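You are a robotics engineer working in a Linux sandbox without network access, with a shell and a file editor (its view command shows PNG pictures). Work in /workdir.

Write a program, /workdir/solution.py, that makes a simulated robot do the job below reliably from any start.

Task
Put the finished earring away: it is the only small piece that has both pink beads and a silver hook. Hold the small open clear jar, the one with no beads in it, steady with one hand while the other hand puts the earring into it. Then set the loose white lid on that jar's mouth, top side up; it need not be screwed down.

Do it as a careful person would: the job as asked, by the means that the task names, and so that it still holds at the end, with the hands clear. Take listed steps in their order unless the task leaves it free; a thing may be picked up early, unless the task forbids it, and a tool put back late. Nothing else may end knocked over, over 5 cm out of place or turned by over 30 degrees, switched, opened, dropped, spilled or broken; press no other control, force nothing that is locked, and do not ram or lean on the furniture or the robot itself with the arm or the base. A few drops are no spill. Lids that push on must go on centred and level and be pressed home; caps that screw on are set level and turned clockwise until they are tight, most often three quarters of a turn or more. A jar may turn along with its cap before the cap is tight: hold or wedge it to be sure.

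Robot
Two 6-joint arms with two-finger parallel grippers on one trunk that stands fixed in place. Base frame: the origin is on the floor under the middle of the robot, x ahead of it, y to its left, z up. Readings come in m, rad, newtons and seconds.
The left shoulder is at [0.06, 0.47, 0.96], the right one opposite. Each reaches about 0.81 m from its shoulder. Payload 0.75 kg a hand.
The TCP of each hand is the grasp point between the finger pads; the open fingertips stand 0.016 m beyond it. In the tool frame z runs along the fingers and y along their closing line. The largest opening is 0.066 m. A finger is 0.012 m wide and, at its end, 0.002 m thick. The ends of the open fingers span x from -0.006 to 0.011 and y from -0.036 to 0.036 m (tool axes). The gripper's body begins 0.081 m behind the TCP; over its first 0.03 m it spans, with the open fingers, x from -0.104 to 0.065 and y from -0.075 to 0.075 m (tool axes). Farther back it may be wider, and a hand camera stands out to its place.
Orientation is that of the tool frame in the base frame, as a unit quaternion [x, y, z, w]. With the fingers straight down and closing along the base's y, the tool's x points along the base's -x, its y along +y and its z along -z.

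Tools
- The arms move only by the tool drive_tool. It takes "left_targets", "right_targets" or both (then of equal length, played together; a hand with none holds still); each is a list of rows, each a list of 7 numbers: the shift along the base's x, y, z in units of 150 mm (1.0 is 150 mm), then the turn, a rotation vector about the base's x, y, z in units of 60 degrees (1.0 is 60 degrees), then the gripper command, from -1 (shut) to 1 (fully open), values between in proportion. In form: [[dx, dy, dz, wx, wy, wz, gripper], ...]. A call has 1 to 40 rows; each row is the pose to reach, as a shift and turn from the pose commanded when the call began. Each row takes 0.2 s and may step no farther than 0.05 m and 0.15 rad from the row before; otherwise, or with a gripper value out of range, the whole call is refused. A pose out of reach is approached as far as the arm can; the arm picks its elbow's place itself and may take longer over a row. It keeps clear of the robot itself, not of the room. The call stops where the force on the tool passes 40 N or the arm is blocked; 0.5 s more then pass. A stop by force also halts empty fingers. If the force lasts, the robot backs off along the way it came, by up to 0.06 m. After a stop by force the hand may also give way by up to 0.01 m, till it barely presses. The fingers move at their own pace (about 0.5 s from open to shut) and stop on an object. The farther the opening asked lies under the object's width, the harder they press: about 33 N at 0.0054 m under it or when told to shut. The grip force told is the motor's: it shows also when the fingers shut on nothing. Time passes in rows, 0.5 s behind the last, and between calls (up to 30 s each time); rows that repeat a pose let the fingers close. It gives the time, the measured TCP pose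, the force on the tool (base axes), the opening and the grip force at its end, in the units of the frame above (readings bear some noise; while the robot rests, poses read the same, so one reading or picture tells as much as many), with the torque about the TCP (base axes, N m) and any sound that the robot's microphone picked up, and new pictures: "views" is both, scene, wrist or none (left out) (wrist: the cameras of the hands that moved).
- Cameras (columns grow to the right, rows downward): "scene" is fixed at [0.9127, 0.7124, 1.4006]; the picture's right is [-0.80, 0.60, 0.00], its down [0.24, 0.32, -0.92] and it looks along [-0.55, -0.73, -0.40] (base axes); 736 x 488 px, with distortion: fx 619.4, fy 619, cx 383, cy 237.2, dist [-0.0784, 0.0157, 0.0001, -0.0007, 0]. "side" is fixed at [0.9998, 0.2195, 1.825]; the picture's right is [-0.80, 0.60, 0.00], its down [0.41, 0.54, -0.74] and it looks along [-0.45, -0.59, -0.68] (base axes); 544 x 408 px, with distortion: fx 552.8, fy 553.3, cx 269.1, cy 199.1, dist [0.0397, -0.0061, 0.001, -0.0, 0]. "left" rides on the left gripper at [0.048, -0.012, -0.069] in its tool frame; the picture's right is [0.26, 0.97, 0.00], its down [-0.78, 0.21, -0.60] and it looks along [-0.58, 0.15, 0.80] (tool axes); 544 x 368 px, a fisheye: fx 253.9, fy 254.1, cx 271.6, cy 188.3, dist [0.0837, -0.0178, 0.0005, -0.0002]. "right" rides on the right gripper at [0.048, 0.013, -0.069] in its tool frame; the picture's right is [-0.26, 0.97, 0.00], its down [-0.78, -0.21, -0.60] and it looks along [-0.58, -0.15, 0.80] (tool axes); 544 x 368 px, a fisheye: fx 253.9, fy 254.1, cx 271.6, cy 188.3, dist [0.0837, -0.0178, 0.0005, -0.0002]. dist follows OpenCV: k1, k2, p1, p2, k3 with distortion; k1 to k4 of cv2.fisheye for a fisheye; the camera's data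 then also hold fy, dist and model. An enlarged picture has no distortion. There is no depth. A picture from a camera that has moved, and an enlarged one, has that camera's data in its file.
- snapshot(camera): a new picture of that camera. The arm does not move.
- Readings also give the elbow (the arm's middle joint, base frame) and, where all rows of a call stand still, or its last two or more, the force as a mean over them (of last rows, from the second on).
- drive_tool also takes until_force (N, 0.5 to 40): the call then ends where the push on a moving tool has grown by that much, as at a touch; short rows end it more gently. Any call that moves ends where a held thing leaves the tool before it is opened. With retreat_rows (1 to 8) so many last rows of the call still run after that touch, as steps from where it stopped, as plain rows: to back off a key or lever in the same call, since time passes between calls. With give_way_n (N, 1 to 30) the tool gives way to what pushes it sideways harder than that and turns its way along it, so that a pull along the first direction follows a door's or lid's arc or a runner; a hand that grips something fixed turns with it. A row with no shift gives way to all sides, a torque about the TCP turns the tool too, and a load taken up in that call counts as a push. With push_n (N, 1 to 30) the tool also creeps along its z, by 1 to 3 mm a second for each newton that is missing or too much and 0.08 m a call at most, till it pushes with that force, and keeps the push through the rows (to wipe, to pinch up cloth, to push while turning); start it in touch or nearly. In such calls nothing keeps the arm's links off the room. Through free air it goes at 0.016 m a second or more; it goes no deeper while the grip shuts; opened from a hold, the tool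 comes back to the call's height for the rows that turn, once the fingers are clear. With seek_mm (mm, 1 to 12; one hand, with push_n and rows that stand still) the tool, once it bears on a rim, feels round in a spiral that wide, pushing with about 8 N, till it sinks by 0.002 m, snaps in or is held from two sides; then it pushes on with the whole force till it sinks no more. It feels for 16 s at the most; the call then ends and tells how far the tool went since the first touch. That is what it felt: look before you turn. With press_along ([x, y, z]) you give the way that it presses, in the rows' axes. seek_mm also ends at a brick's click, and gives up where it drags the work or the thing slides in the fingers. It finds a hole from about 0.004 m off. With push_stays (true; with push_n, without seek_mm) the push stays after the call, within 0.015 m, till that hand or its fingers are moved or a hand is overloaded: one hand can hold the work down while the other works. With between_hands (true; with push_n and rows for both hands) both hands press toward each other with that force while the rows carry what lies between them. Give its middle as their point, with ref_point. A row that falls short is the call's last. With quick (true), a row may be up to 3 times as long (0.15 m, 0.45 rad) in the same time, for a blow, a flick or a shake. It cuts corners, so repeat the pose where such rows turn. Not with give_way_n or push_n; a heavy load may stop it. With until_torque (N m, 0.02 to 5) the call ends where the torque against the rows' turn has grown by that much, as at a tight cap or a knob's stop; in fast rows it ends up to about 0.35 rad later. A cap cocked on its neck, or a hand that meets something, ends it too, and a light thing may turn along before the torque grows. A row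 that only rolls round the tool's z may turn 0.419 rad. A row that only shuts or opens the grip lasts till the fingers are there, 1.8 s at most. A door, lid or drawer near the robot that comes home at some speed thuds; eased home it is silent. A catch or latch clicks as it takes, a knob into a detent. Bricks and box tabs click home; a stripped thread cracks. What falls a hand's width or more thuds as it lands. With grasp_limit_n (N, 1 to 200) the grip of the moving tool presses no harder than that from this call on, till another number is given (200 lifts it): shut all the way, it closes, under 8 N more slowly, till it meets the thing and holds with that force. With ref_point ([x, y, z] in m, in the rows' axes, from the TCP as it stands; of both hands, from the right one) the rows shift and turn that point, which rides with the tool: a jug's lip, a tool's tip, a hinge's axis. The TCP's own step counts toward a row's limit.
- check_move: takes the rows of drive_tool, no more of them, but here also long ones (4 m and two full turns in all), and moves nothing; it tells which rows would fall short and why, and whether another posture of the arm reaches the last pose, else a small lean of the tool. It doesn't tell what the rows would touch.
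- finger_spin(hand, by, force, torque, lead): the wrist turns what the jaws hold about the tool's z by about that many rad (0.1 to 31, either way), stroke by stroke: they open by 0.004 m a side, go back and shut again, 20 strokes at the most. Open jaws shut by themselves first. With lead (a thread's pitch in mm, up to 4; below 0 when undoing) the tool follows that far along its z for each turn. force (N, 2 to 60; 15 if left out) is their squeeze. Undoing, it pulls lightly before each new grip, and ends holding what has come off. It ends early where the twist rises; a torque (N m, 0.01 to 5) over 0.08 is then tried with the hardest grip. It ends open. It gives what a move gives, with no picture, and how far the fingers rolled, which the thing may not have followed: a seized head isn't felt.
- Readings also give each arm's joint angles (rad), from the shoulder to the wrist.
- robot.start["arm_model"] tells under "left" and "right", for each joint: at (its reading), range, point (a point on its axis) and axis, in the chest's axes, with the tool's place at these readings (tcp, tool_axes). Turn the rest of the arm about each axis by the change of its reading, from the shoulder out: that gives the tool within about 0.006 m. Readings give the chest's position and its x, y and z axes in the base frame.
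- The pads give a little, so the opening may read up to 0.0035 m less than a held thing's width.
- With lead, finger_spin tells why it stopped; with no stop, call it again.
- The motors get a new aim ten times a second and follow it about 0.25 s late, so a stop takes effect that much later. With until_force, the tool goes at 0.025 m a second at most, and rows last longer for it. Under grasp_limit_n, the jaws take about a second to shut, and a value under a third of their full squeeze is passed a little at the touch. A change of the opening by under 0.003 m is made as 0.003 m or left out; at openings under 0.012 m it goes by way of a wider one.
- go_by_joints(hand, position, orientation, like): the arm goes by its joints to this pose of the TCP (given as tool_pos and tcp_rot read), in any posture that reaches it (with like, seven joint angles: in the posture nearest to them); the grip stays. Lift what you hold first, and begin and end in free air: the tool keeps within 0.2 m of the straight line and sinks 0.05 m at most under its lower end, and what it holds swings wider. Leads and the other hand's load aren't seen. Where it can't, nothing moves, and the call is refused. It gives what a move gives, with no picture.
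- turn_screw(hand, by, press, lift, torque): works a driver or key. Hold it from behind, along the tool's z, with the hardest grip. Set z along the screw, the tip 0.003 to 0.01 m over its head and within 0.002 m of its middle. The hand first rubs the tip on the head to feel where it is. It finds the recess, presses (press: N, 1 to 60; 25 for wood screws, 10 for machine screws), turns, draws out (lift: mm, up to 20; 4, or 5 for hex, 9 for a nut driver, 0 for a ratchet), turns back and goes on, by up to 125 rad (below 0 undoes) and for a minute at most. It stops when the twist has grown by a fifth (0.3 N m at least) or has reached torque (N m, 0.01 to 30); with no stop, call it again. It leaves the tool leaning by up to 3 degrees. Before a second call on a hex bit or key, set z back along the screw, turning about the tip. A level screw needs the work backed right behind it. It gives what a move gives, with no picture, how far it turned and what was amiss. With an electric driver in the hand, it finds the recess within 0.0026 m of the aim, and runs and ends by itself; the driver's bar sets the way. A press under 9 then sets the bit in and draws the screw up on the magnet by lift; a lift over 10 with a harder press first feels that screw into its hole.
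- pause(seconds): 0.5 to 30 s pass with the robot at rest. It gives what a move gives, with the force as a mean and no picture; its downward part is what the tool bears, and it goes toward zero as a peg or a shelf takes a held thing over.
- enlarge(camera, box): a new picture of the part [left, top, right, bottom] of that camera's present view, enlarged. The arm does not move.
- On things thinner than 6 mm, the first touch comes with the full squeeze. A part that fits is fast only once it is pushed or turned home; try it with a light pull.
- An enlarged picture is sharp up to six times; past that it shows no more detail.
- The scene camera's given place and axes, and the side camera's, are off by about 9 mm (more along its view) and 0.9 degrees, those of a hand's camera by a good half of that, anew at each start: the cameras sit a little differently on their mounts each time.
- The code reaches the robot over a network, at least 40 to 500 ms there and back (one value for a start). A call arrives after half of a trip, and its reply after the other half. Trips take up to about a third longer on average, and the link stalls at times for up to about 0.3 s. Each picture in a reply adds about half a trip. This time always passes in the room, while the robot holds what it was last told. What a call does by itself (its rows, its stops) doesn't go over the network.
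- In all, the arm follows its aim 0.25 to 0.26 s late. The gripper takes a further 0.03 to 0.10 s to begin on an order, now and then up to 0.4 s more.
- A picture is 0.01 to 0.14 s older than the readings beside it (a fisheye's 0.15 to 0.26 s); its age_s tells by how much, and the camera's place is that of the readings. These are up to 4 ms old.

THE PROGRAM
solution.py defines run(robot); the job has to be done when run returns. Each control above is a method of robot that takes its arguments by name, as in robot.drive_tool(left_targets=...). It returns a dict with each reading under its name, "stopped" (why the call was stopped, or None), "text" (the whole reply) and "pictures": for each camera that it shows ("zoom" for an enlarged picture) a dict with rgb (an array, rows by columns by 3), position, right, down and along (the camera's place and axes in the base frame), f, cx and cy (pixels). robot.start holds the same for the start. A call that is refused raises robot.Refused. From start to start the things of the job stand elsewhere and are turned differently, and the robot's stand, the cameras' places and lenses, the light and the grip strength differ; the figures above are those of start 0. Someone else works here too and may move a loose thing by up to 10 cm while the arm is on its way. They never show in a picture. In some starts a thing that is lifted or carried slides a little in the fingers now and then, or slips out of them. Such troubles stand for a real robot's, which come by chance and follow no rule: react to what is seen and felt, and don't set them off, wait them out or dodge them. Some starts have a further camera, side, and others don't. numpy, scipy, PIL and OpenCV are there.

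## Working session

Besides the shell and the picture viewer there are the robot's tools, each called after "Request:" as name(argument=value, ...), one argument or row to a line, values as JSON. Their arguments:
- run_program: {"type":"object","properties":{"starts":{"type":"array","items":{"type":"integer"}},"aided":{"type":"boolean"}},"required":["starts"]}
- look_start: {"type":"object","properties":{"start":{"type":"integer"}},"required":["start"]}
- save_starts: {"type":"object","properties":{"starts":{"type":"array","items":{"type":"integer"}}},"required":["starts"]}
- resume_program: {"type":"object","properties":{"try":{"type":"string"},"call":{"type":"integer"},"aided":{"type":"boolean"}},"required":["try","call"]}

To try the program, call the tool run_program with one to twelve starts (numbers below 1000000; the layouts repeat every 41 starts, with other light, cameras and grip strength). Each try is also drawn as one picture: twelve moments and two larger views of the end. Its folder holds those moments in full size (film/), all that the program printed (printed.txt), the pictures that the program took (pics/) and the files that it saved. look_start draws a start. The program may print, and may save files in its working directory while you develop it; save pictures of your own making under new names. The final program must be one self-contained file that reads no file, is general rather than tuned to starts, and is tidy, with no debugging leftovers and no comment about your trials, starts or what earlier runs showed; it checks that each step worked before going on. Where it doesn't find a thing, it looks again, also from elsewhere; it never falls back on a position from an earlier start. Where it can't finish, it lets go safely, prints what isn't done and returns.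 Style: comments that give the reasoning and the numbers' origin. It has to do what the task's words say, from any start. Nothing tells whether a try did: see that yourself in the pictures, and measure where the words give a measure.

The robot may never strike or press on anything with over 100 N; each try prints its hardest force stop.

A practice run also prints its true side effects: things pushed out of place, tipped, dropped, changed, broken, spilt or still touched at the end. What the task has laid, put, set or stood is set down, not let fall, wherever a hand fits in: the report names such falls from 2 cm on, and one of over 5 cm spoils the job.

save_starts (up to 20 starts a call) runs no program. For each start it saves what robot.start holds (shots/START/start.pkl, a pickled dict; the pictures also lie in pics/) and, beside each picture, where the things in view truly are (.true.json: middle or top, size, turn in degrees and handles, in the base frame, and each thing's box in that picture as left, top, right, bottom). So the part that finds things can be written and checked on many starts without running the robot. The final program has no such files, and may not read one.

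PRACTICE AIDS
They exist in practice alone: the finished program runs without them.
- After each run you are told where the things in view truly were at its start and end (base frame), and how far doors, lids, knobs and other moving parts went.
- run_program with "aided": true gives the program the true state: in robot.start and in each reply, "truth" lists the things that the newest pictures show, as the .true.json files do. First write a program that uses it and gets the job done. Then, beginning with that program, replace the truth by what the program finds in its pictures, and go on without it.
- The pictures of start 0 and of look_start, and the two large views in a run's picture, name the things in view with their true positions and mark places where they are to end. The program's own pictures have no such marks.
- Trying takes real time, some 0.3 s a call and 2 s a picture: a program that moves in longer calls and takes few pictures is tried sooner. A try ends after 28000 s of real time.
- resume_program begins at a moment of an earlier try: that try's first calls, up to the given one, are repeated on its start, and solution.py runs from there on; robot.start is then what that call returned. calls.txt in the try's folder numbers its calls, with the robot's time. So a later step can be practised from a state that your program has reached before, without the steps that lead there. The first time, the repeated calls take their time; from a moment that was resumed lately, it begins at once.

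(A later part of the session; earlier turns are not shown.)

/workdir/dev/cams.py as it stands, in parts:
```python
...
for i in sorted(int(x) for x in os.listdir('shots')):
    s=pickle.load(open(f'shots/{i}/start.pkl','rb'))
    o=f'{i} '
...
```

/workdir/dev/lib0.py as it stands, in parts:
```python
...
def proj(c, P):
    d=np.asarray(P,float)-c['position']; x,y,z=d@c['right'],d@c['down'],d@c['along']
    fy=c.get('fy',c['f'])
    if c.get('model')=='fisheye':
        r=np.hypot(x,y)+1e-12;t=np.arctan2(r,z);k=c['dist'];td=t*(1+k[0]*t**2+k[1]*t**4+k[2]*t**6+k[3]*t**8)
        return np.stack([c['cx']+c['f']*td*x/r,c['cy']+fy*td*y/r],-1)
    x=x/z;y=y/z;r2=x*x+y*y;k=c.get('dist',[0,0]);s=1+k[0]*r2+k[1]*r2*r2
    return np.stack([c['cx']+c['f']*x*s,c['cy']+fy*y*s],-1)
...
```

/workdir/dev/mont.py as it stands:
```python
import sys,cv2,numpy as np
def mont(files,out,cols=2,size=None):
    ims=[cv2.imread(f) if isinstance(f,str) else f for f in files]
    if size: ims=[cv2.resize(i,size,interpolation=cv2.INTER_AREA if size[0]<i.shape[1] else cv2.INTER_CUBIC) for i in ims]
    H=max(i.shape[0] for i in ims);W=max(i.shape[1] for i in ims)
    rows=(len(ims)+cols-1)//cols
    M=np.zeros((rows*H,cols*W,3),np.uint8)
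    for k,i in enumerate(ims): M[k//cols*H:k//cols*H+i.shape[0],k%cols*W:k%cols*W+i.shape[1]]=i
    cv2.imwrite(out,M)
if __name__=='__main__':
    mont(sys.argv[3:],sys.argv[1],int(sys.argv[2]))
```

Request:
run_program(
  starts=[5,7,16],
  aided=true,
)

```text
start 5: the program ran to its end; ended at 57 s after 34 calls; force stops 0; side effects: none; picture: runs/007_start5/film.png
truly, at the start (base frame, m): spare bead jar middle [0.479, 0.096, 0.789], turned -142.0 degrees; bead earring middle [0.439, -0.156, 0.761], turned -146.0 degrees; jar lid middle [0.53, 0.17, 0.766], turned -90.0 degrees; bead drop middle [0.428, -0.144, 0.763], turned to -60.6 degrees (shut -125.0, open 125.0); round-nose pliers handle middle [0.632, -0.055, 0.766], turned to -0.0 degrees (shut 0.0, open 15.0); round-nose pliers middle [0.657, -0.052, 0.766], turned -90.0 degrees; sorting dish middle [0.7, -0.2, 0.772], turned -90.0 degrees
truly, at the end (base frame, m): spare bead jar middle [0.479, 0.096, 0.789], turned -142.0 degrees; bead earring middle [0.439, -0.156, 0.761], turned -146.0 degrees; jar lid middle [0.53, 0.17, 0.766], turned -90.0 degrees; bead drop middle [0.428, -0.144, 0.763], turned to -60.6 degrees (shut -125.0, open 125.0); sorting dish middle [0.7, -0.2, 0.772], turned -90.0 degrees; round-nose pliers handle middle [0.632, -0.055, 0.766], turned to -0.0 degrees (shut 0.0, open 15.0); round-nose pliers middle [0.657, -0.052, 0.766], turned -90.0 degrees; brass bangle middle [0.72, -0.37, 0.762], turned -90.0 degrees; sponge middle [0.68, -0.48, 0.776]; steel bangle middle [0.75, -0.285, 0.762], turned -90.0 degrees; head pin middle [0.668, 0.264, 0.761], turned 160.0 degrees; head pin middle [0.672, 0.264, 0.761], turned 164.0 degrees;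 head pin middle [0.676, 0.263, 0.761], turned 169.0 degrees; head pin middle [0.681, 0.263, 0.761], turned 174.0 degrees; head pin middle [0.685, 0.266, 0.761], turned 178.0 degrees; head pin middle [0.689, 0.263, 0.761], turned -178.0 degrees
truly, parts that move: bead drop turns from -125 (shut) to 125 (open) degrees: -60.6 at the start, -60.6 to -60.6 on the way, -60.6 at the end; round-nose pliers handle turns from 0 (shut) to 15 (open) degrees: -0 at the start, -0 to -0 on the way, -0 at the end
[[   8.    16.    24.    32.    24.    16.     8.     0.    -8.   -16.   -24.   -32.   -24.   -16.    -8.     0.     8. ]
 [-210.2 -206.9 -205.7 -201.8 -196.8 -201.1 -201.3 -202.9 -206.2 -205.2 -210.  -212.1 -218.1 -216.9 -212.6 -212.4 -208.8]
 [-369.6 -374.3 -372.9 -374.9 -363.9 -356.3 -348.1 -340.7 -332.5 -328.4 -324.5 -324.  -333.5 -341.6 -349.6 -357.1 -365.6]
 [ 413.1  411.9  415.3  422.4  430.6  430.7  424.3  415.4  414.3  407.5  400.7  395.1  385.6  392.2  397.6  402.6  404.1]
 [  12.3    4.1    1.3   -4.7    2.5   10.7   13.8   20.1   26.7   31.    36.5   45.7   35.2   29.7   20.4   18.8    9.5]
 [ -45.6  -49.5  -50.2  -56.2  -48.6  -44.7  -39.   -33.9  -37.3  -31.8  -28.9  -27.3  -35.9  -41.7  -44.4  -48.5  -48.5]
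 [-213.6 -212.3 -203.7 -204.9 -197.6 -202.  -207.7 -208.4 -223.1 -216.1 -221.8 -234.3 -233.1 -233.2 -220.3 -225.1 -210.9]]

start 7: the program ran to its end; ended at 43 s after 34 calls; force stops 0; side effects: none; picture: runs/007_start7/film.png
truly, at the start (base frame, m): spare bead jar middle [0.342, 0.024, 0.789], turned 150.0 degrees; bead earring middle [0.281, -0.094, 0.761], turned 158.0 degrees; jar lid middle [0.38, 0.17, 0.766], turned -90.0 degrees; bead drop middle [0.284, -0.079, 0.763], turned to -60.6 degrees (shut -125.0, open 125.0); round-nose pliers handle middle [0.482, -0.055, 0.766], turned to -0.0 degrees (shut 0.0, open 15.0); round-nose pliers middle [0.507, -0.051, 0.766], turned -90.0 degrees; ear hook middle [0.555, 0.126, 0.761], turned -29.0 degrees; sorting dish middle [0.55, -0.2, 0.772], turned -90.0 degrees; ear hook middle [0.571, 0.1, 0.761], turned -5.0 degrees; bead link middle [0.572, 0.113, 0.763], turned 66.0 degrees; ear hook middle [0.57, 0.095, 0.761], turned -92.0 degrees; ear hook middle [0.571, 0.07, 0.761], turned 9.0 degrees; ear hook middle [0.57, 0.069, 0.761], turned -166.0 degrees; ear hook middle [0.587, 0.191, 0.761], turned -1.0 degrees; bead link middle [0.628, 0.159, 0.763], turned 145.0 degrees; bead link middle [0.636, 0.136, 0.763], turned 51.0 degrees
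truly, at the end (base frame, m): spare bead jar middle [0.342, 0.024, 0.789], turned 150.0 degrees; bead earring middle [0.281, -0.094, 0.761], turned 158.0 degrees; jar lid middle [0.38, 0.17, 0.766], turned -90.0 degrees; round-nose pliers handle middle [0.482, -0.055, 0.766], turned to -0.0 degrees (shut 0.0, open 15.0); bead drop middle [0.284, -0.079, 0.763], turned to -60.6 degrees (shut -125.0, open 125.0); round-nose pliers middle [0.507, -0.051, 0.766], turned -90.0 degrees; sorting dish middle [0.55, -0.2, 0.772], turned -90.0 degrees; spacer bead middle [0.501, 0.153, 0.762], turned -39.0 degrees; spacer bead middle [0.504, 0.163, 0.762], turned 156.0 degrees; spacer bead middle [0.503, 0.172, 0.762], turned -4.0 degrees; spacer bead middle [0.517, 0.165, 0.762], turned -88.0 degrees; spacer bead middle [0.517, 0.175, 0.762], turned -5.0 degrees; steel bangle middle [0.6, -0.285, 0.762], turned -90.0 degrees; ear hook middle [0.542, 0.205, 0.761], turned -35.0 degrees; ear hook middle [0.555, 0.126, 0.761], turned -29.0 degrees; brass bangle middle [0.57, -0.37, 0.762], turned -90.0 degrees
truly, parts that move: bead drop turns from -125 (shut) to 125 (open) degrees: -60.6 at the start, -60.6 to -60.6 on the way, -60.6 at the end; round-nose pliers handle turns from 0 (shut) to 15 (open) degrees: -0 at the start, -0 to -0 on the way, -0 at the end
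[[  8.   16.   24.   32.   24.   16.    8.    0.   -8.  -16.  -24.  -32.  -24.  -16.   -8.    0.    8. ]
 [ -3.   -3.6  -4.2  -6.7  -0.8   2.6   1.5   1.2   2.1   2.1  -1.9   2.9  -5.6  -4.2  -5.3  -4.   -2.8]
 [-23.7 -27.  -21.6 -24.5 -17.2  -9.8  -1.3   6.3  12.4  18.4  15.1  19.5  10.6   3.2  -4.2 -11.5 -20. ]
 [ 17.3  14.9   9.    9.4  18.9  25.6  25.2  26.4  27.4  24.5  29.4  24.9  16.9  10.2  14.5   9.   13.3]
 [ -0.4  -0.7  -1.   -1.    6.7   1.9   3.5   6.9   5.9   6.7   8.7   2.6   4.    1.4   3.2   0.4  -1.8]
 [-10.4 -15.9  -6.9  -7.2  -0.    1.6   0.4  -2.9  -3.2   2.   -3.    0.4  -9.  -12.8 -14.8  -8.9 -14.3]
 [ -2.2  -4.2  -0.1  -6.   -2.   -1.1   2.5   2.2  -3.    0.1  -3.3  -0.6  -5.1  -4.   -9.2  -0.1  -1.4]]

start 16: the program ran to its end; ended at 49 s after 34 calls; force stops 0; side effects: none; picture: runs/007_start16/film.png
truly, at the start (base frame, m): spare bead jar middle [0.346, -0.075, 0.789], turned -111.0 degrees; bead earring middle [0.386, -0.166, 0.761], turned -41.0 degrees; jar lid middle [0.38, 0.12, 0.766], turned -90.0 degrees; round-nose pliers handle middle [0.482, -0.105, 0.766], turned to -0.0 degrees (shut 0.0, open 15.0); bead link middle [0.572, 0.063, 0.763], turned 66.0 degrees; round-nose pliers middle [0.507, -0.102, 0.766], turned -90.0 degrees; bead drop middle [0.378, -0.18, 0.763], turned to -60.6 degrees (shut -125.0, open 125.0); bead link middle [0.628, 0.109, 0.763], turned 145.0 degrees; bead link middle [0.631, 0.095, 0.763], turned 101.0 degrees; bead link middle [0.636, 0.086, 0.763], turned 51.0 degrees; bead link middle [0.643, 0.095, 0.764], turned 117.0 degrees; bead link middle [0.645, 0.088, 0.763], turned 171.0 degrees; bead link middle [0.644, 0.104, 0.763], turned 134.0 degrees;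 sorting dish middle [0.53, 0.33, 0.772], turned -90.0 degrees; flat-nose pliers handle middle [0.684, -0.025, 0.764], turned to -0.0 degrees (shut 0.0, open 24.0); flat-nose pliers middle [0.689, -0.064, 0.765], turned -90.0 degrees
truly, at the end (base frame, m): spare bead jar middle [0.422, -0.127, 0.789], turned -107.0 degrees; bead earring middle [0.386, -0.166, 0.761], turned -41.0 degrees; jar lid middle [0.38, 0.12, 0.766], turned -90.0 degrees; bead drop middle [0.378, -0.18, 0.763], turned to -60.6 degrees (shut -125.0, open 125.0); round-nose pliers handle middle [0.482, -0.105, 0.766], turned to -0.0 degrees (shut 0.0, open 15.0); round-nose pliers middle [0.507, -0.102, 0.766], turned -90.0 degrees; sorting dish middle [0.55, -0.25, 0.772], turned -90.0 degrees; ear hook middle [0.571, 0.019, 0.761], turned 9.0 degrees; ear hook middle [0.57, 0.019, 0.761], turned -166.0 degrees; spacer bead middle [0.505, 0.082, 0.762], turned -20.0 degrees; ear hook middle [0.57, 0.045, 0.761], turned -92.0 degrees; spacer bead middle [0.518, 0.082, 0.762], turned 55.0 degrees; ear hook middle [0.571, 0.05, 0.761], turned -5.0 degrees; steel bangle middle [0.6, -0.335, 0.762], turned -90.0 degrees; ear hook middle [0.555, 0.076, 0.761], turned -29.0 degrees; bead link middle [0.572, 0.063, 0.763], turned 66.0 degrees
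truly, parts that move: round-nose pliers handle turns from 0 (shut) to 15 (open) degrees: -0 at the start, -0 to -0 on the way, -0 at the end; bead drop turns from -125 (shut) to 125 (open) degrees: -60.6 at the start, -60.6 to -60.6 on the way, -60.6 at the end; flat-nose pliers handle turns from 0 (shut) to 24 (open) degrees: -0 at the start, -0 to -0 on the way, -0 at the end; kitchen scale tare button slides from 0 (shut) to 2 (open) mm: -0 at the start, -0 to -0 on the way, -0 at the end
[[  8.   16.   24.   32.   24.   16.    8.    0.   -8.  -16.  -24.  -32.  -24.  -16.   -8.    0.    8. ]
 [ -8.7  -4.   -6.2  -3.8   2.9   2.3   3.9   2.3   2.6   1.8   0.4   0.9  -6.1  -3.8  -5.8  -5.   -5.4]
 [-14.8 -20.9 -19.3 -17.8 -12.   -2.2   4.7  13.7  20.9  21.9  21.4  22.1  13.2   5.3  -2.1 -11.5 -15.5]
 [ 24.6  22.8  20.2  15.4  27.3  30.7  34.6  32.3  25.8  27.3  26.6  24.5  16.5  23.2  24.7  20.1  16.3]
 [  2.4  -4.    3.4  -2.1   4.1   8.3   6.7   6.6   7.4   6.8   8.4   7.4   4.2   0.9   2.9   0.4   2.7]
 [-15.1 -21.4 -16.  -15.7 -13.6  -8.2  -9.2  -7.6  -8.6  -7.2  -3.7  -2.9 -11.2 -19.4 -21.5 -19.9 -14.7]
 [ -5.2  -3.3 -10.2  -1.    0.5  -0.5   3.3  -0.7   0.9   1.8  -4.9  -0.6  -9.6  -3.3  -9.6  -1.2  -6. ]]
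```

```bash
cd /workdir && cat > dev/t2.py <<'E'
from lib0 import *
from mont import mont
log=pickle.load(open('runs/007_start5/log.pkl','rb'))
base=set(log[1].keys())
for r in log[1:]:
    if 'cmd' in r:
        h=[k for k in r['pictures']][0]
        print(r['tag'],r['cmd'][0],r[h+'_tool_pos'],{k:r[k] for k in set(r)-base},[l for l in r['text'].split('\n') if not l.startswith(('left_','right_','chest','t:'))])
log=pickle.load(open('runs/007_start7/log.pkl','rb'))
ims=[]
for r in log[1:]:
    c=list(r['pictures'].values())[0];im=c['rgb'][...,::-1].copy()
    if r['tag'].endswith('_z'): print(r['tag'],r['box'],c['f'],c['cx'],c['cy'],im.shape); im=cv2.resize(im,(int(368*im.shape[1]/im.shape[0]),368),interpolation=cv2.INTER_AREA)[:,:544]
    ims.append(im)
mont(ims[:12],'v/a.png',3)
E
python dev/t2.py
```

```text
survey [ 0.4  -0.12  0.97] [0.398, -0.1213, 0.9743] {} ["right joints allow a turn about the tool's z of: [2.269, -3.665]"]
mid [ 0.4535 -0.024   0.9   ] [0.4497, -0.0324, 0.9065] {'right hand out of reach, approached as far as the arm can': 'row 5 (row 5: the arm is stretched; short by 0.01 m and 0.017 rad)'} ['right hand out of reach, approached as far as the arm can: row 5 (row 5: the arm is stretched; short by 0.01 m and 0.017 rad)', "right joints allow a turn about the tool's z of: [2.094, -3.84]"]
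jar [0.479 0.096 0.87 ] [0.4494, -0.0313, 0.9048] {'right hand out of reach, approached as far as the arm can': 'row 1 (row 1: the arm is stretched; short by 0.024 m and 0.0 rad)'} ['right hand out of reach, approached as far as the arm can: row 1 (row 1: the arm is stretched; short by 0.024 m and 0.0 rad)', "right joints allow a turn about the tool's z of: [2.094, -3.84]"]
jar2 [0.479 0.096 0.87 ] [0.4456, -0.032, 0.8848] {} ["right joints allow a turn about the tool's z of: [3.142, -2.793]"]
ear [ 0.428 -0.144  0.87 ] [0.3963, -0.2698, 0.8989] {} ["right joints allow a turn about the tool's z of: [2.967, -2.967]"]
survey [0.4  0.12 0.97] [0.3998, 0.1228, 0.9703] {"left joints allow a turn about the tool's z of": [3.665, -2.269]} ["left joints allow a turn about the tool's z of: [3.665, -2.269]"]
lid [0.53 0.17 0.86] [0.5236, 0.1724, 0.8606] {"left joints allow a turn about the tool's z of": [3.491, -2.443]} ["left joints allow a turn about the tool's z of: [3.491, -2.443]"]
hold [0.4437 0.1445 0.87  ] [0.4418, 0.145, 0.8746] {"left joints allow a turn about the tool's z of": [0.175, -5.76]} ["left joints allow a turn about the tool's z of: [0.175, -5.76]"]
jar_z [198, 35, 358, 195] 758.1 248.7 522.9 (544, 544, 3)
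jar2_z [184, 32, 344, 192] 753.6 299.2 532.6 (544, 544, 3)
ear_z [212, 88, 372, 248] 802.6 198.8 344.4 (544, 544, 3)
lid_z [182, 27, 342, 187] 743.7 306.3 547.8 (544, 544, 3)
hold_z [218, 0, 378, 91] 706.3 176.6 737.2 (544, 544, 3)
```

View /workdir/v/a.png

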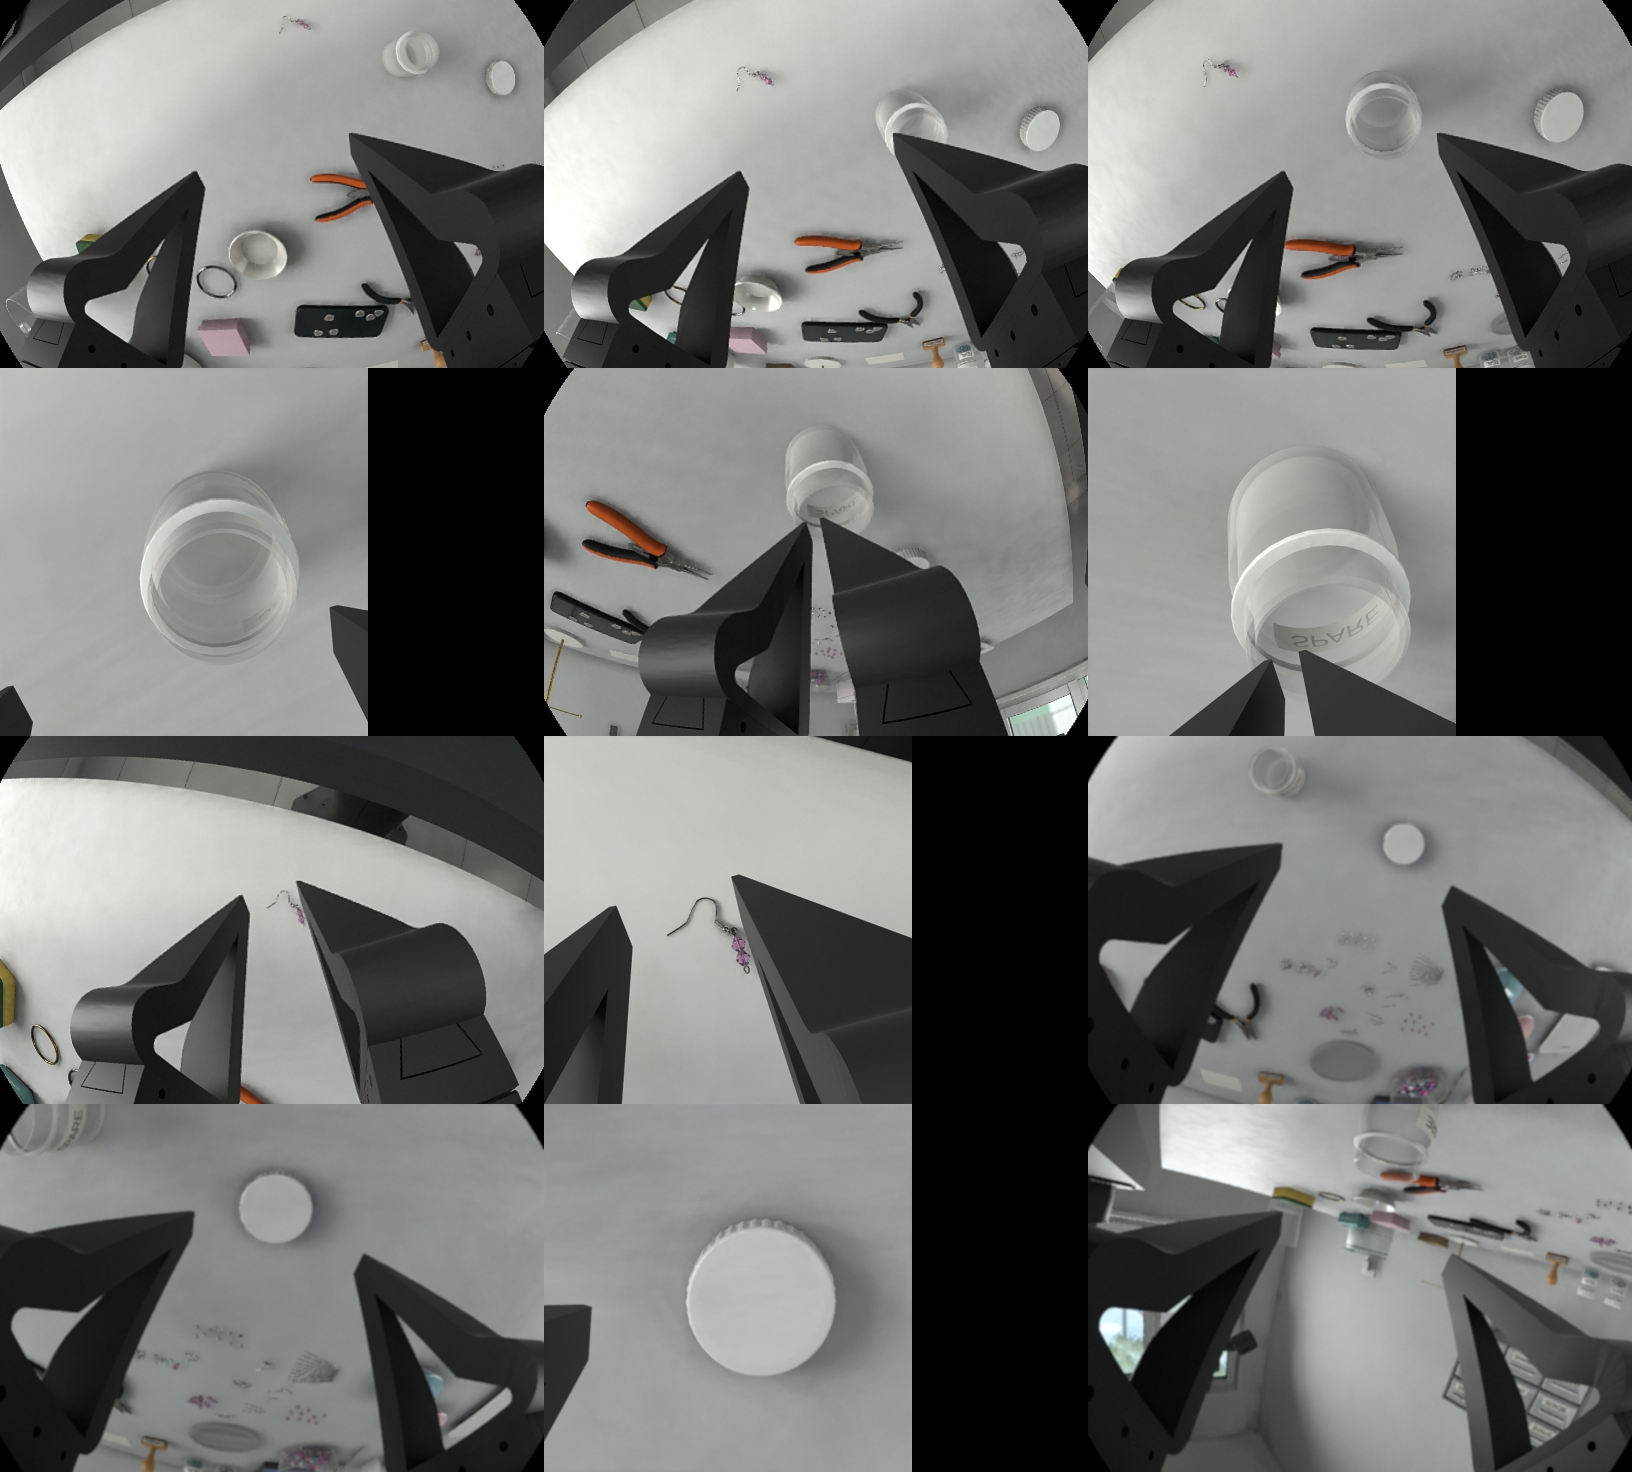

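```bash
cd /workdir && cat > dev/fing.py <<'E'
# offline bundle fit of the finger outline (3 lines per finger) and the per-start camera mounts
from lib0 import *
import os,glob
from scipy.optimize import least_squares
from scipy.ndimage import map_coordinates,gaussian_filter
def mount(h):
    s=-1 if h=='left' else 1
    pos=np.array([0.0477,0.0127*s,-0.0695]);al=np.array([-0.577,-0.153*s,0.8023]);al/=np.linalg.norm(al)
    ri=np.cross(al,[0,0,-1.]);ri/=np.linalg.norm(ri)
    if ri[1]<0: ri=-ri
    return pos,np.stack([ri,np.cross(al,ri),al],1)
def cam(c,h,x):
    p,Rm=mount(h);Rm=R.from_rotvec(x[3:6]).as_matrix()@Rm
    return dict(c,position=p+x[:3],right=Rm[:,0],down=Rm[:,1],along=Rm[:,2])
G0=np.array([0.0085,-0.0015,0.0,0.0,0.0015,-0.445,0.05,0.23,0.424,0.0])
def lines(G,w):
    out=[]
    for s in (1,-1):
        A=np.array([G[0],s*(w/2+G[2]),0.016]);B=np.array([G[1],s*(w/2+G[3]),0.016+G[9]])
        t=np.linspace(0.2,0.8,6)[:,None];d=np.linspace(0.004,0.045,20)[:,None]
        out.append((A+(B-A)*t,s*np.array([0,1.,0])))
        out.append((B+d*[G[5],s*G[6],-1],s*np.array([0.7,0.7,0])))
        d=np.linspace(0.004,0.034,16)[:,None]
        out.append((A+[0,s*G[4],0]+d*[G[7],s*G[8],-1],np.array([-1.,-s,0])))
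    return out
def normals(c,L):
    U=[];N=[]
    for P,inn in L:
        u=proj(c,P);t=np.gradient(u,axis=0);n=t[:,::-1]*[1,-1];n/=np.linalg.norm(n,axis=1)[:,None]
        sg=np.sign(((u-proj(c,P+1e-3*inn))*n).sum());U.append(u);N.append(n*sg)
    return np.vstack(U),np.vstack(N)
def edges(g,U,N,r):
    s=np.arange(-r,r+.01,.25);Q=U[:,None]+s[None,:,None]*N[:,None]
    v=map_coordinates(g,[Q[...,1],Q[...,0]],order=1,mode='nearest');d=v[:,4:]-v[:,:-4]
    k=d.argmax(1);w=np.clip(d-0.5*d.max(1,keepdims=True),0,None)*(np.abs(np.arange(d.shape[1])-k[:,None])<10)
    o=(w*s[2:-2]).sum(1)/(w.sum(1)+1e-9)
    return U+o[:,None]*N,d.max(1)
def fit(c,h,G,w):
    g=gaussian_filter(c['rgb'].astype(float).mean(2),0.6);x=np.zeros(6);L=lines(G,w);P=np.vstack([l[0] for l in L])
    for r in (40,25,12,5,4):
        U,N=normals(cam(c,h,x),L);E,st=edges(g,U,N,r)
        f=lambda x:np.r_[((proj(cam(c,h,x),P)-E)*N).sum(1)*(st>10),x[:3]/0.02,x[3:]/(0.01 if r<10 else 0.002)]
        x=least_squares(f,x,loss='cauchy',f_scale=r/10,x_scale=0.01).x
    return x,E,N,st,f(x)[:-6]
if __name__=='__main__':
    D=[]
    for i in sorted(int(x) for x in os.listdir('shots')):
        s=pickle.load(open(f'shots/{i}/start.pkl','rb'))
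        for h in ('left','right'): D.append((s['pictures'][h],h,s[h+'_gripper_width'],i))
    G=G0.copy()
    for it in range(4):
        F=[fit(c,h,G,w) for c,h,w,i in D]
        med=np.array([np.median(np.abs(f[4])) for f in F]);ok=np.where(med<np.percentile(med,85))[0]
        print(it,np.percentile(med,[50,85,100]))
        # Gauss-Newton with the mounts eliminated
        for gn in range(3):
            H=np.zeros((10,10));b=np.zeros(10);keep=[]
            for k in ok:
                c,h,w,i=D[k];x,E,N,st,_=F[k]
                f=lambda z:np.r_[((proj(cam(c,h,z[10:]),np.vstack([l[0] for l in lines(z[:10],w)]))-E)*N).sum(1)/0.5,z[10:13]/0.003,z[13:]/0.005]
                z=np.r_[G,x];r=f(z);J=np.stack([(f(z+e*1e-6)-r)/1e-6 for e in np.eye(16)],1)
                W=1/(1+(r/1.5)**2);W[-6:]=1;W[:-6]*=st>10;A=J.T@(J*W[:,None]);g=J.T@(W*r)
                Ai=np.linalg.inv(A[10:,10:]);H+=A[:10,:10]-A[:10,10:]@Ai@A[10:,:10];b+=g[:10]-A[:10,10:]@Ai@g[10:];keep.append((k,Ai,A[10:,:10],g[10:]))
            pr=1/np.array([.002,.002,.0002,.0002,.001,.1,.1,.1,.1,.0002])**2
            dG=-np.linalg.solve(H+np.diag(pr),b+pr*(G-G0));G=G+dG
            for k,Ai,B,g in keep: F[k][0][:]-=Ai@(g+B@dG)
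        print(G.round(5).tolist())
    X=np.array([f[0] for f in F]);print(X[0::2].mean(0)*1000,X[1::2].mean(0)*1000,X.std(0)*1000,np.abs(X).max(0)*1000)
    print([(D[k][3],D[k][1],med[k].round(2)) for k in np.argsort(-med)[:8]])
    print(np.median([f[4] for f in F],0).round(1))
    np.save('dev/G.npy',G)
E
time python dev/fing.py
```

```text
0 [0.1042 0.1483 0.2388]
[0.00899, -0.00048, 0.0005, 0.00043, 0.00232, -0.35646, 0.08094, 0.20633, 0.41688, -0.00022]
1 [0.187  0.2292 0.3065]
[0.00876, -0.00089, 6e-05, -6e-05, 0.00204, -0.35411, 0.0962, 0.2067, 0.41788, -0.00017]
2 [0.0679 0.0792 0.101 ]
[0.00842, -0.00116, 0.0, -0.00011, 0.00221, -0.35419, 0.09617, 0.20692, 0.41589, -0.00014]
3 [0.0672 0.0793 0.098 ]
[0.00851, -0.00107, 3e-05, -9e-05, 0.00217, -0.355, 0.09653, 0.20699, 0.41536, -0.00016]
[-0.3749 -0.4698  0.0549 -0.5846  0.4039 -0.7428] [ 0.1143 -0.2962  1.1191 -0.6059 -0.6293 -0.2964] [4.4565 3.0674 5.5426 4.4427 4.5331 4.4413] [12.6501  8.9007 14.1669 11.5552 11.3186 11.5806]
[(41, 'left', np.float64(0.1)), (24, 'left', np.float64(0.09)), (2, 'right', np.float64(0.09)), (15, 'left', np.float64(0.09)), (5, 'left', np.float64(0.09)), (3, 'left', np.float64(0.09)), (42, 'right', np.float64(0.09)), (18, 'left', np.float64(0.08))]
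[ 0.  0.  0. -0. -0.  0. -0. -0. -0. -0.  0. -0. -0.  0.  0.  0.  0. -0.  0. -0. -0.  0.  0.  0.  0. -0.  0.  0. -0. -0. -0.  0.  0. -0.  0. -0. -0. -0. -0.  0.  0. -0. -0. -0. -0. -0. -0. -0. -0.
  0.  0.  0.  0.  0.  0.  0.  0.  0. -0.  0. -0.  0.  0.  0.  0.  0.  0.  0.  0. -0.  0.  0.  0.  0.  0. -0. -0.  0.  0. -0. -0.  0.  0.  0.]
real	0m25.033s
user	0m24.746s
sys	0m0.220s
```

```bash
cd /workdir && cat > dev/t3.py <<'E'
from lib0 import *
from mont import mont
log=pickle.load(open('runs/005_start3/log.pkl','rb'))
ims=[]
for k,P0,H in ((0,[0.442,-0.079,0.76],80),(1,[0.38,0.12,0.76],80)):
    c=log[k]['pictures']['zoom'];p=np.array(P0)
    v=p-c['position'];el=np.arctan2(-v[2]-0.04,np.hypot(*v[:2]));v[2]=0;v/=np.linalg.norm(v);e=np.cross(v,[0,0,1])
    s=9;a=np.arange(-45,25,1/s)+(0 if k==0 else -5);b=np.arange(70,-25,-1/s)
    A,B=np.meshgrid(a,b);P=p+A[...,None]*e/1000+B[...,None]*np.array([0,0,.001])
    u=proj(c,P).astype(np.float32);im=cv2.remap(c['rgb'][...,::-1].copy(),u[...,0],u[...,1],cv2.INTER_CUBIC)
    im=np.clip((im.astype(float)-90)*2.2,0,255).astype(np.uint8)
    for x in range(-50,51,10): cv2.line(im,(int((x-a[0])*s),0),(int((x-a[0])*s),999),(0,0,255) if x==0 else (0,200,200),1)
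    for z in range(-20,221,10): cv2.line(im,(0,int((b[0]-z)*s)),(999,int((b[0]-z)*s)),(0,0,255) if z==0 else (0,200,200),1)
    ims.append(im);print(np.degrees(el))
mont(ims,'v/a.png',2)
E
python dev/t3.py
```

```text
23.140139708682987
18.04602922224811
```

View /workdir/v/a.png

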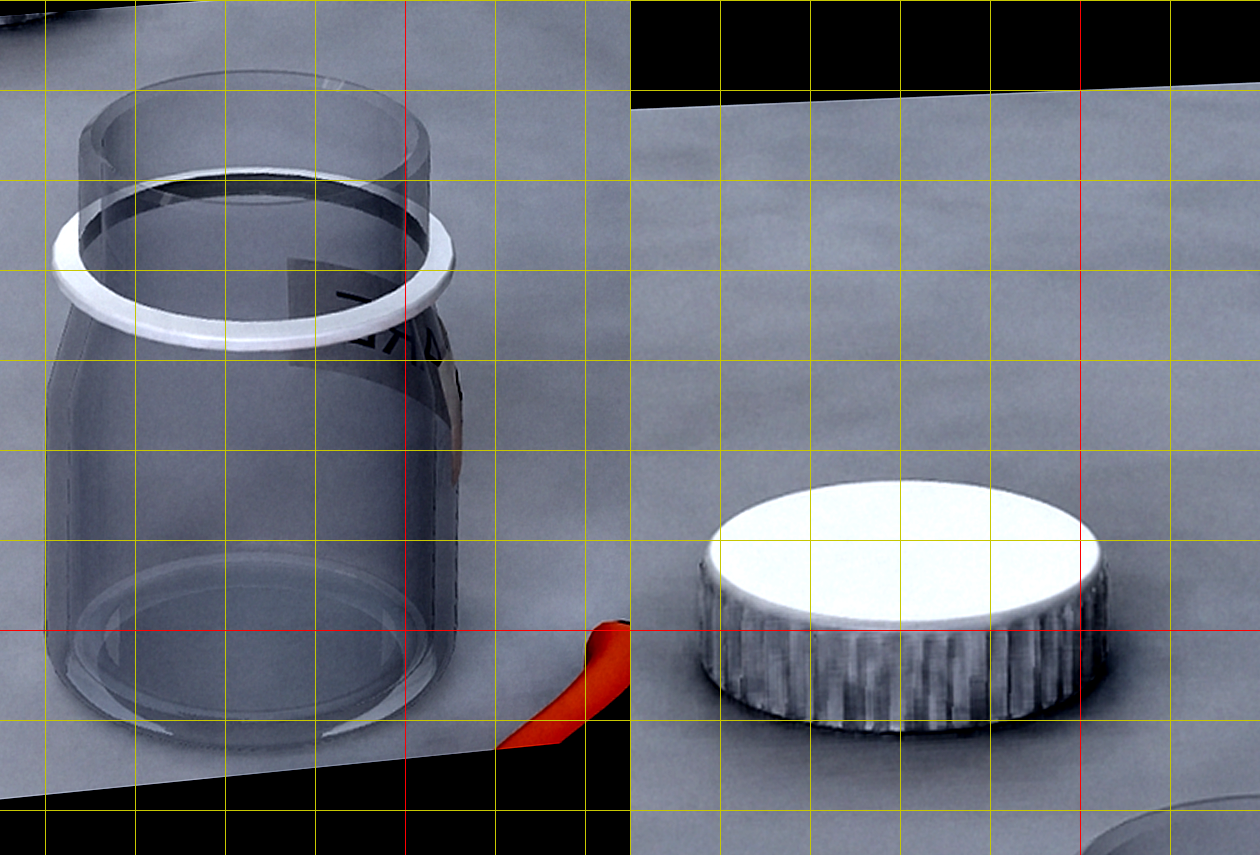

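```bash
cd /workdir && df -h . | tail -1; cat > dev/see.py <<'E'
import cv2
import numpy as np
from scipy import ndimage
from scipy.optimize import least_squares
from scipy.spatial.transform import Rotation

MM = 0.001
UP = np.array([0.0, 0.0, 1.0])
TIP = 0.016
BENCH = 0.76


def unit(v):
    return v / np.linalg.norm(v, axis=-1, keepdims=True)


def turn(rotvec):
    return Rotation.from_rotvec(rotvec).as_matrix()


def rotvec(matrix):
    return Rotation.from_matrix(matrix).as_rotvec()


def heading(angle):
    return np.stack([np.cos(angle), np.sin(angle), np.zeros_like(angle)], -1)


class View:
    def __init__(self, picture, position=None, axes=None):
        self.picture = picture
        self.rgb = picture["rgb"].astype(np.float32)
        self.grey = self.rgb.mean(2)
        self.position = np.array(picture["position"]) if position is None else position
        self.axes = picture_axes(picture) if axes is None else axes
        self.f = np.array([picture["f"], picture.get("fy", picture["f"])])
        self.centre = np.array([picture["cx"], picture["cy"]])
        self.fisheye = picture.get("model") == "fisheye"
        self.dist = picture.get("dist", [0.0] * 4)

    def project(self, points):
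        p = (points - self.position) @ self.axes
        k = self.dist
        if self.fisheye:
            r = np.hypot(p[..., 0], p[..., 1]) + 1e-12
            t = np.arctan2(r, p[..., 2])
            t2 = t * t
            scale = t * (1 + t2 * (k[0] + t2 * (k[1] + t2 * (k[2] + t2 * k[3])))) / r
        else:
            z = np.maximum(p[..., 2], 1e-6)
            r2 = np.minimum((p[..., 0] ** 2 + p[..., 1] ** 2) / z ** 2, 2.0)
            scale = (1 + r2 * (k[0] + r2 * k[1])) / z
        return self.centre + self.f * p[..., :2] * scale[..., None]

    def sample(self, image, pixels):
        uv = np.clip(pixels, -9, 9999).astype(np.float32)
        return cv2.remap(image, uv[..., 0], uv[..., 1], cv2.INTER_LINEAR, borderValue=(np.nan,) * 3)


def picture_axes(picture):
    axes = np.stack([picture["right"], picture["down"], picture["along"]], 1)
    return Rotation.from_matrix(axes).as_matrix()
E
cat > dev/t4.py <<'E'
from lib0 import *
import fing,glob
from see import *
G=np.load('dev/G.npy')
for h in ('left','right'):
    M=[];P=[]
    for f in glob.glob('runs/007*/log.pkl'):
        for r in pickle.load(open(f,'rb'))[1:]:
            if h in r['pictures']:
                c=r['pictures'][h];Rt=R.from_quat(r[h+'_tcp_rot']).as_matrix()
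                P.append(Rt.T@(c['position']-r[h+'_tool_pos']));M.append(Rt.T@picture_axes(c))
    Mm=R.from_matrix(M).mean().as_matrix()
    print(h,np.mean(P,0)*1000,np.std(P,0)*1000,Mm.T,np.degrees(rotvec(Mm@fing.mount(h)[1].T)))
# rectified close views of the ring and lid
from mont import mont
ims=[]
for f in sorted(glob.glob('runs/007*/log.pkl'))+['runs/005_start3/log.pkl'][:0]:
    log=pickle.load(open(f,'rb'));X={}
    for h in ('left','right'):
        xs=[fing.fit(r['pictures'][h],h,G,r[h+'_gripper_width'])[0] for r in log if h in r['pictures'] and r[h+'_gripper_width']>0.06]
        print(f,h,np.median(xs,0)*1000,np.std(xs[:3],0)*1000)
E
python dev/t4.py
```

```text
/dev/vda        252G  1.7G   80G   2% /
left [ 47.7214 -13.0234 -69.7001] [0.4749 0.2032 0.2907] [[ 0.256   0.9667 -0.001 ]
 [-0.7757  0.2048 -0.597 ]
 [-0.5769  0.1536  0.8022]] [-0.0566  0.01    0.0178]
right [ 47.6955  12.5425 -69.2977] [0.2052 0.2556 0.1991] [[-0.2556  0.9668 -0.0009]
 [-0.7751 -0.2055 -0.5975]
 [-0.5778 -0.152   0.8019]] [-0.0412 -0.0516 -0.0413]
runs/007_start16/log.pkl left [ 1.2147 -4.0658 -6.8497 -2.0806  8.0221 -0.4346] [0.0076 0.039  0.016  0.3502 0.1032 0.1716]
runs/007_start16/log.pkl right [ 3.3012  0.4586  2.7233 -2.4203 -0.8117  1.9216] [0.0181 0.0443 0.0056 0.3503 0.2658 0.2644]
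runs/007_start5/log.pkl left [ 3.2417  1.9254 -5.0483 -7.8273 -4.9208  7.475 ] [0.0165 0.0453 0.0377 0.3527 0.2699 0.2372]
runs/007_start5/log.pkl right [-4.9543 -0.3781  2.2132 -0.0708 -1.2719 -5.2484] [0.0027 0.0113 0.0073 0.0932 0.03   0.0739]
runs/007_start7/log.pkl left [-4.9237 -0.428  -1.0196  1.9058  3.7633  3.98  ] [0.0145 0.0249 0.006  0.2145 0.2809 0.1711]
runs/007_start7/log.pkl right [ 7.8925  2.4085 -6.0403  5.4955  4.1858 12.7431] [0.0211 0.0343 0.0207 0.1585 0.3859 0.3043]
```

```bash
cd /workdir && cat >> dev/see.py <<'E'


# ---- fingers
def finger_edges(width):
    edges = []
    for side in (1, -1):
        y = side * width / 2
        along = np.linspace(0.2, 0.8, 6)[:, None]
        front, back = np.array([8.5 * MM, y, TIP]), np.array([-1.1 * MM, y, TIP])
        edges.append((front + (back - front) * along, [0, side, 0]))
        depth = np.linspace(4, 45, 20)[:, None] * MM
        edges.append((back + depth * [-0.355, side * 0.096, -1], [1, side, 0]))
        depth = np.linspace(4, 34, 16)[:, None] * MM
        edges.append((front + [0, side * 2.2 * MM, 0] + depth * [0.207, side * 0.415, -1], [-1, -side, 0]))
    return edges


def outward_normals(view, points, inner_points):
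    pixels = view.project(points)
    normals = unit(np.gradient(pixels, axis=0)[:, ::-1] * [1, -1])
    return pixels, normals * np.sign(((pixels - view.project(inner_points)) * normals).sum())


def find_edges(view, image, pixels, normals, reach):
    steps = np.linspace(-1, 1, max(17, int(8 * reach) | 1)) * reach
    values = view.sample(image, pixels[:, None] + steps[None, :, None] * normals[:, None])
    rise = np.gradient(values, steps, axis=1)
    seen = np.isfinite(rise).all(1)
    rise = np.nan_to_num(rise)
    best = rise.argmax(1)
    top = rise.max(1)
    regions = np.cumsum(rise < 0.6 * top[:, None], 1)
    weights = np.clip(rise - 0.6 * top[:, None], 0, None) * (regions == regions[np.arange(len(best)), best][:, None])
    offsets = (weights * steps).sum(1) / (weights.sum(1) + 1e-9)
    inside = (best > 0) & (best < len(steps) - 1)
    return pixels + offsets[:, None] * normals, np.where(seen & inside, top, 0.0)


def calibrate_mount(picture, position, axes, width):
    view = View(picture)
    image = cv2.GaussianBlur(view.grey, (0, 0), 0.6)
    edges = finger_edges(width)
    points = np.vstack([p for p, _ in edges])

    def place(x):
        view.position, view.axes = position + x[:3], turn(x[3:]) @ axes

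    x = np.zeros(6)
    for reach in (40, 25, 12, 5, 4):
        place(x)
        pixels, normals = map(np.vstack, zip(*[outward_normals(view, p, p + MM * np.array(i)) for p, i in edges]))
        found, strength = find_edges(view, image, pixels, normals, reach)
        good = strength > 6

        def misfit(x):
            place(x)
            gaps = ((view.project(points) - found) * normals).sum(1)[good]
            return np.r_[gaps, x[:3] / 0.02, x[3:] / (0.01 if reach < 10 else 0.002)]
        x = least_squares(misfit, x, loss="cauchy", f_scale=reach / 10, x_scale=0.01).x
    agree = (np.abs(misfit(x)[:-6]) < 0.5).sum() / len(points)
    return view.position, view.axes, agree


class Plan:
    """top view"""
    def __init__(self, view, centre, half, step):
        self.step, self.centre = step, np.array(centre)
        self.n = int(half / step)
        ticks = np.arange(-self.n, self.n + 1) * step
        x, y = np.meshgrid(ticks, ticks)
        self.points = self.centre + np.stack([x, y, 0 * x], -1)
        pixels = view.project(self.points)
        self.rgb = view.sample(view.rgb, pixels)
        self.grey = self.rgb.mean(2)

    def point(self, column, row):
        return self.centre + self.step * np.array([column - self.n, row - self.n, 0.0])
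E
cat > dev/data.py <<'E'
from see import *
import pickle,glob,json,os
from scipy.spatial.transform import Rotation as R
np.set_printoptions(precision=4,suppress=True,linewidth=200)
def tool(r,h): return np.array(r[h+'_tool_pos']),R.from_quat(r[h+'_tcp_rot']).as_matrix()
def mounts(s):
    M={}
    for h in ('left','right'):
        p,Rt=tool(s,h);c=s['pictures'][h]
        M[h]=calibrate_mount(c,Rt.T@(c['position']-p),Rt.T@picture_axes(c),s[h+'_gripper_width'])
    return M
def hview(c,r,h,M):
    p,Rt=tool(r,h);v=View(c,p+Rt@M[h][0],Rt@M[h][1]);v.tool=(p,Rt);v.width=r[h+'_gripper_width'];return v
def starts():
    for i in sorted(int(x) for x in os.listdir('shots')):
        s=pickle.load(open(f'shots/{i}/start.pkl','rb'));T={}
        for c in s['pictures']:
            for t in json.load(open(f'shots/{i}/pics/000_{c}.true.json'))['things']: T.setdefault(t['name'],np.array(t['centre']))
        yield i,s,T
def logviews(f):
    log=pickle.load(open(f,'rb'));M=mounts(log[0]);T={}
    for r in log:
        for t in r.get('truth',[]): T[t['name']]=np.array(t['centre'])
        if 'tag' not in r: continue
        k=list(r['pictures'])[0]
        if k!='zoom': h=k;last=r
        yield r['tag'],h,hview(r['pictures'][k],last,h,M),dict(T)
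E
cat > dev/t5.py <<'E'
from data import *
from mont import mont
print([round(m[2],2) for i,s,T in starts() for m in mounts(s).values()])
ims=[]
for f in sorted(glob.glob('runs/007*/log.pkl')):
    for tag,h,v,T in logviews(f):
        if tag in('survey','jar','jar_z','jar2_z','hold','hold_z') and not(tag=='survey' and h=='left'):
            p=Plan(v,T['spare bead jar']*[1,1,0]+[0,0,0.805],0.045,0.0003)
            g=p.grey;m=np.nanmedian(g) if np.isfinite(g).any() else 1
            ims.append(cv2.cvtColor(np.clip(np.nan_to_num((g/m-1)*400+128),0,255).astype(np.uint8),cv2.COLOR_GRAY2BGR))
mont(ims,'v/a.png',6)
E
python dev/t5.py
```

```text
[np.float64(1.0), np.float64(0.98), np.float64(0.99), np.float64(1.0), np.float64(0.98), np.float64(1.0), np.float64(0.92), np.float64(0.88), np.float64(0.94), np.float64(0.94), np.float64(1.0), np.float64(1.0), np.float64(0.94), np.float64(0.98), np.float64(0.96), np.float64(0.98), np.float64(0.96), np.float64(0.99), np.float64(1.0), np.float64(1.0), np.float64(0.99), np.float64(0.94), np.float64(1.0), np.float64(0.99), np.float64(0.95), np.float64(0.99), np.float64(1.0), np.float64(1.0), np.float64(0.98), np.float64(0.98), np.float64(0.99), np.float64(1.0), np.float64(0.95), np.float64(0.95), np.float64(0.96), np.float64(1.0), np.float64(0.95), np.float64(0.98), np.float64(0.99), np.float64(1.0), np.float64(1.0), np.float64(1.0), np.float64(0.95), np.float64(1.0), np.float64(0.96), np.float64(0.96), np.float64(0.99), np.float64(1.0), np.float64(0.96), np.float64(1.0), np.float64(1.0), np.float64(1.0), np.float64(0.99), np.float64(0.95), np.float64(0.95), np.float64(1.0), np.float64(0.98), np.float64(0.99), np.float64(0.99), np.float64(0.99), np.float64(0.95), np.float64(0.98), np.float64(0.96), np.float64(0.99), np.float64(0.98),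 np.float64(0.98), np.float64(0.99), np.float64(0.9), np.float64(0.98), np.float64(0.99), np.float64(0.99), np.float64(1.0), np.float64(0.96), np.float64(0.99), np.float64(1.0), np.float64(0.99), np.float64(0.95), np.float64(0.99), np.float64(0.96), np.float64(0.99), np.float64(0.98), np.float64(1.0), np.float64(0.99), np.float64(1.0), np.float64(0.99), np.float64(0.98), np.float64(0.99), np.float64(0.99)]
```

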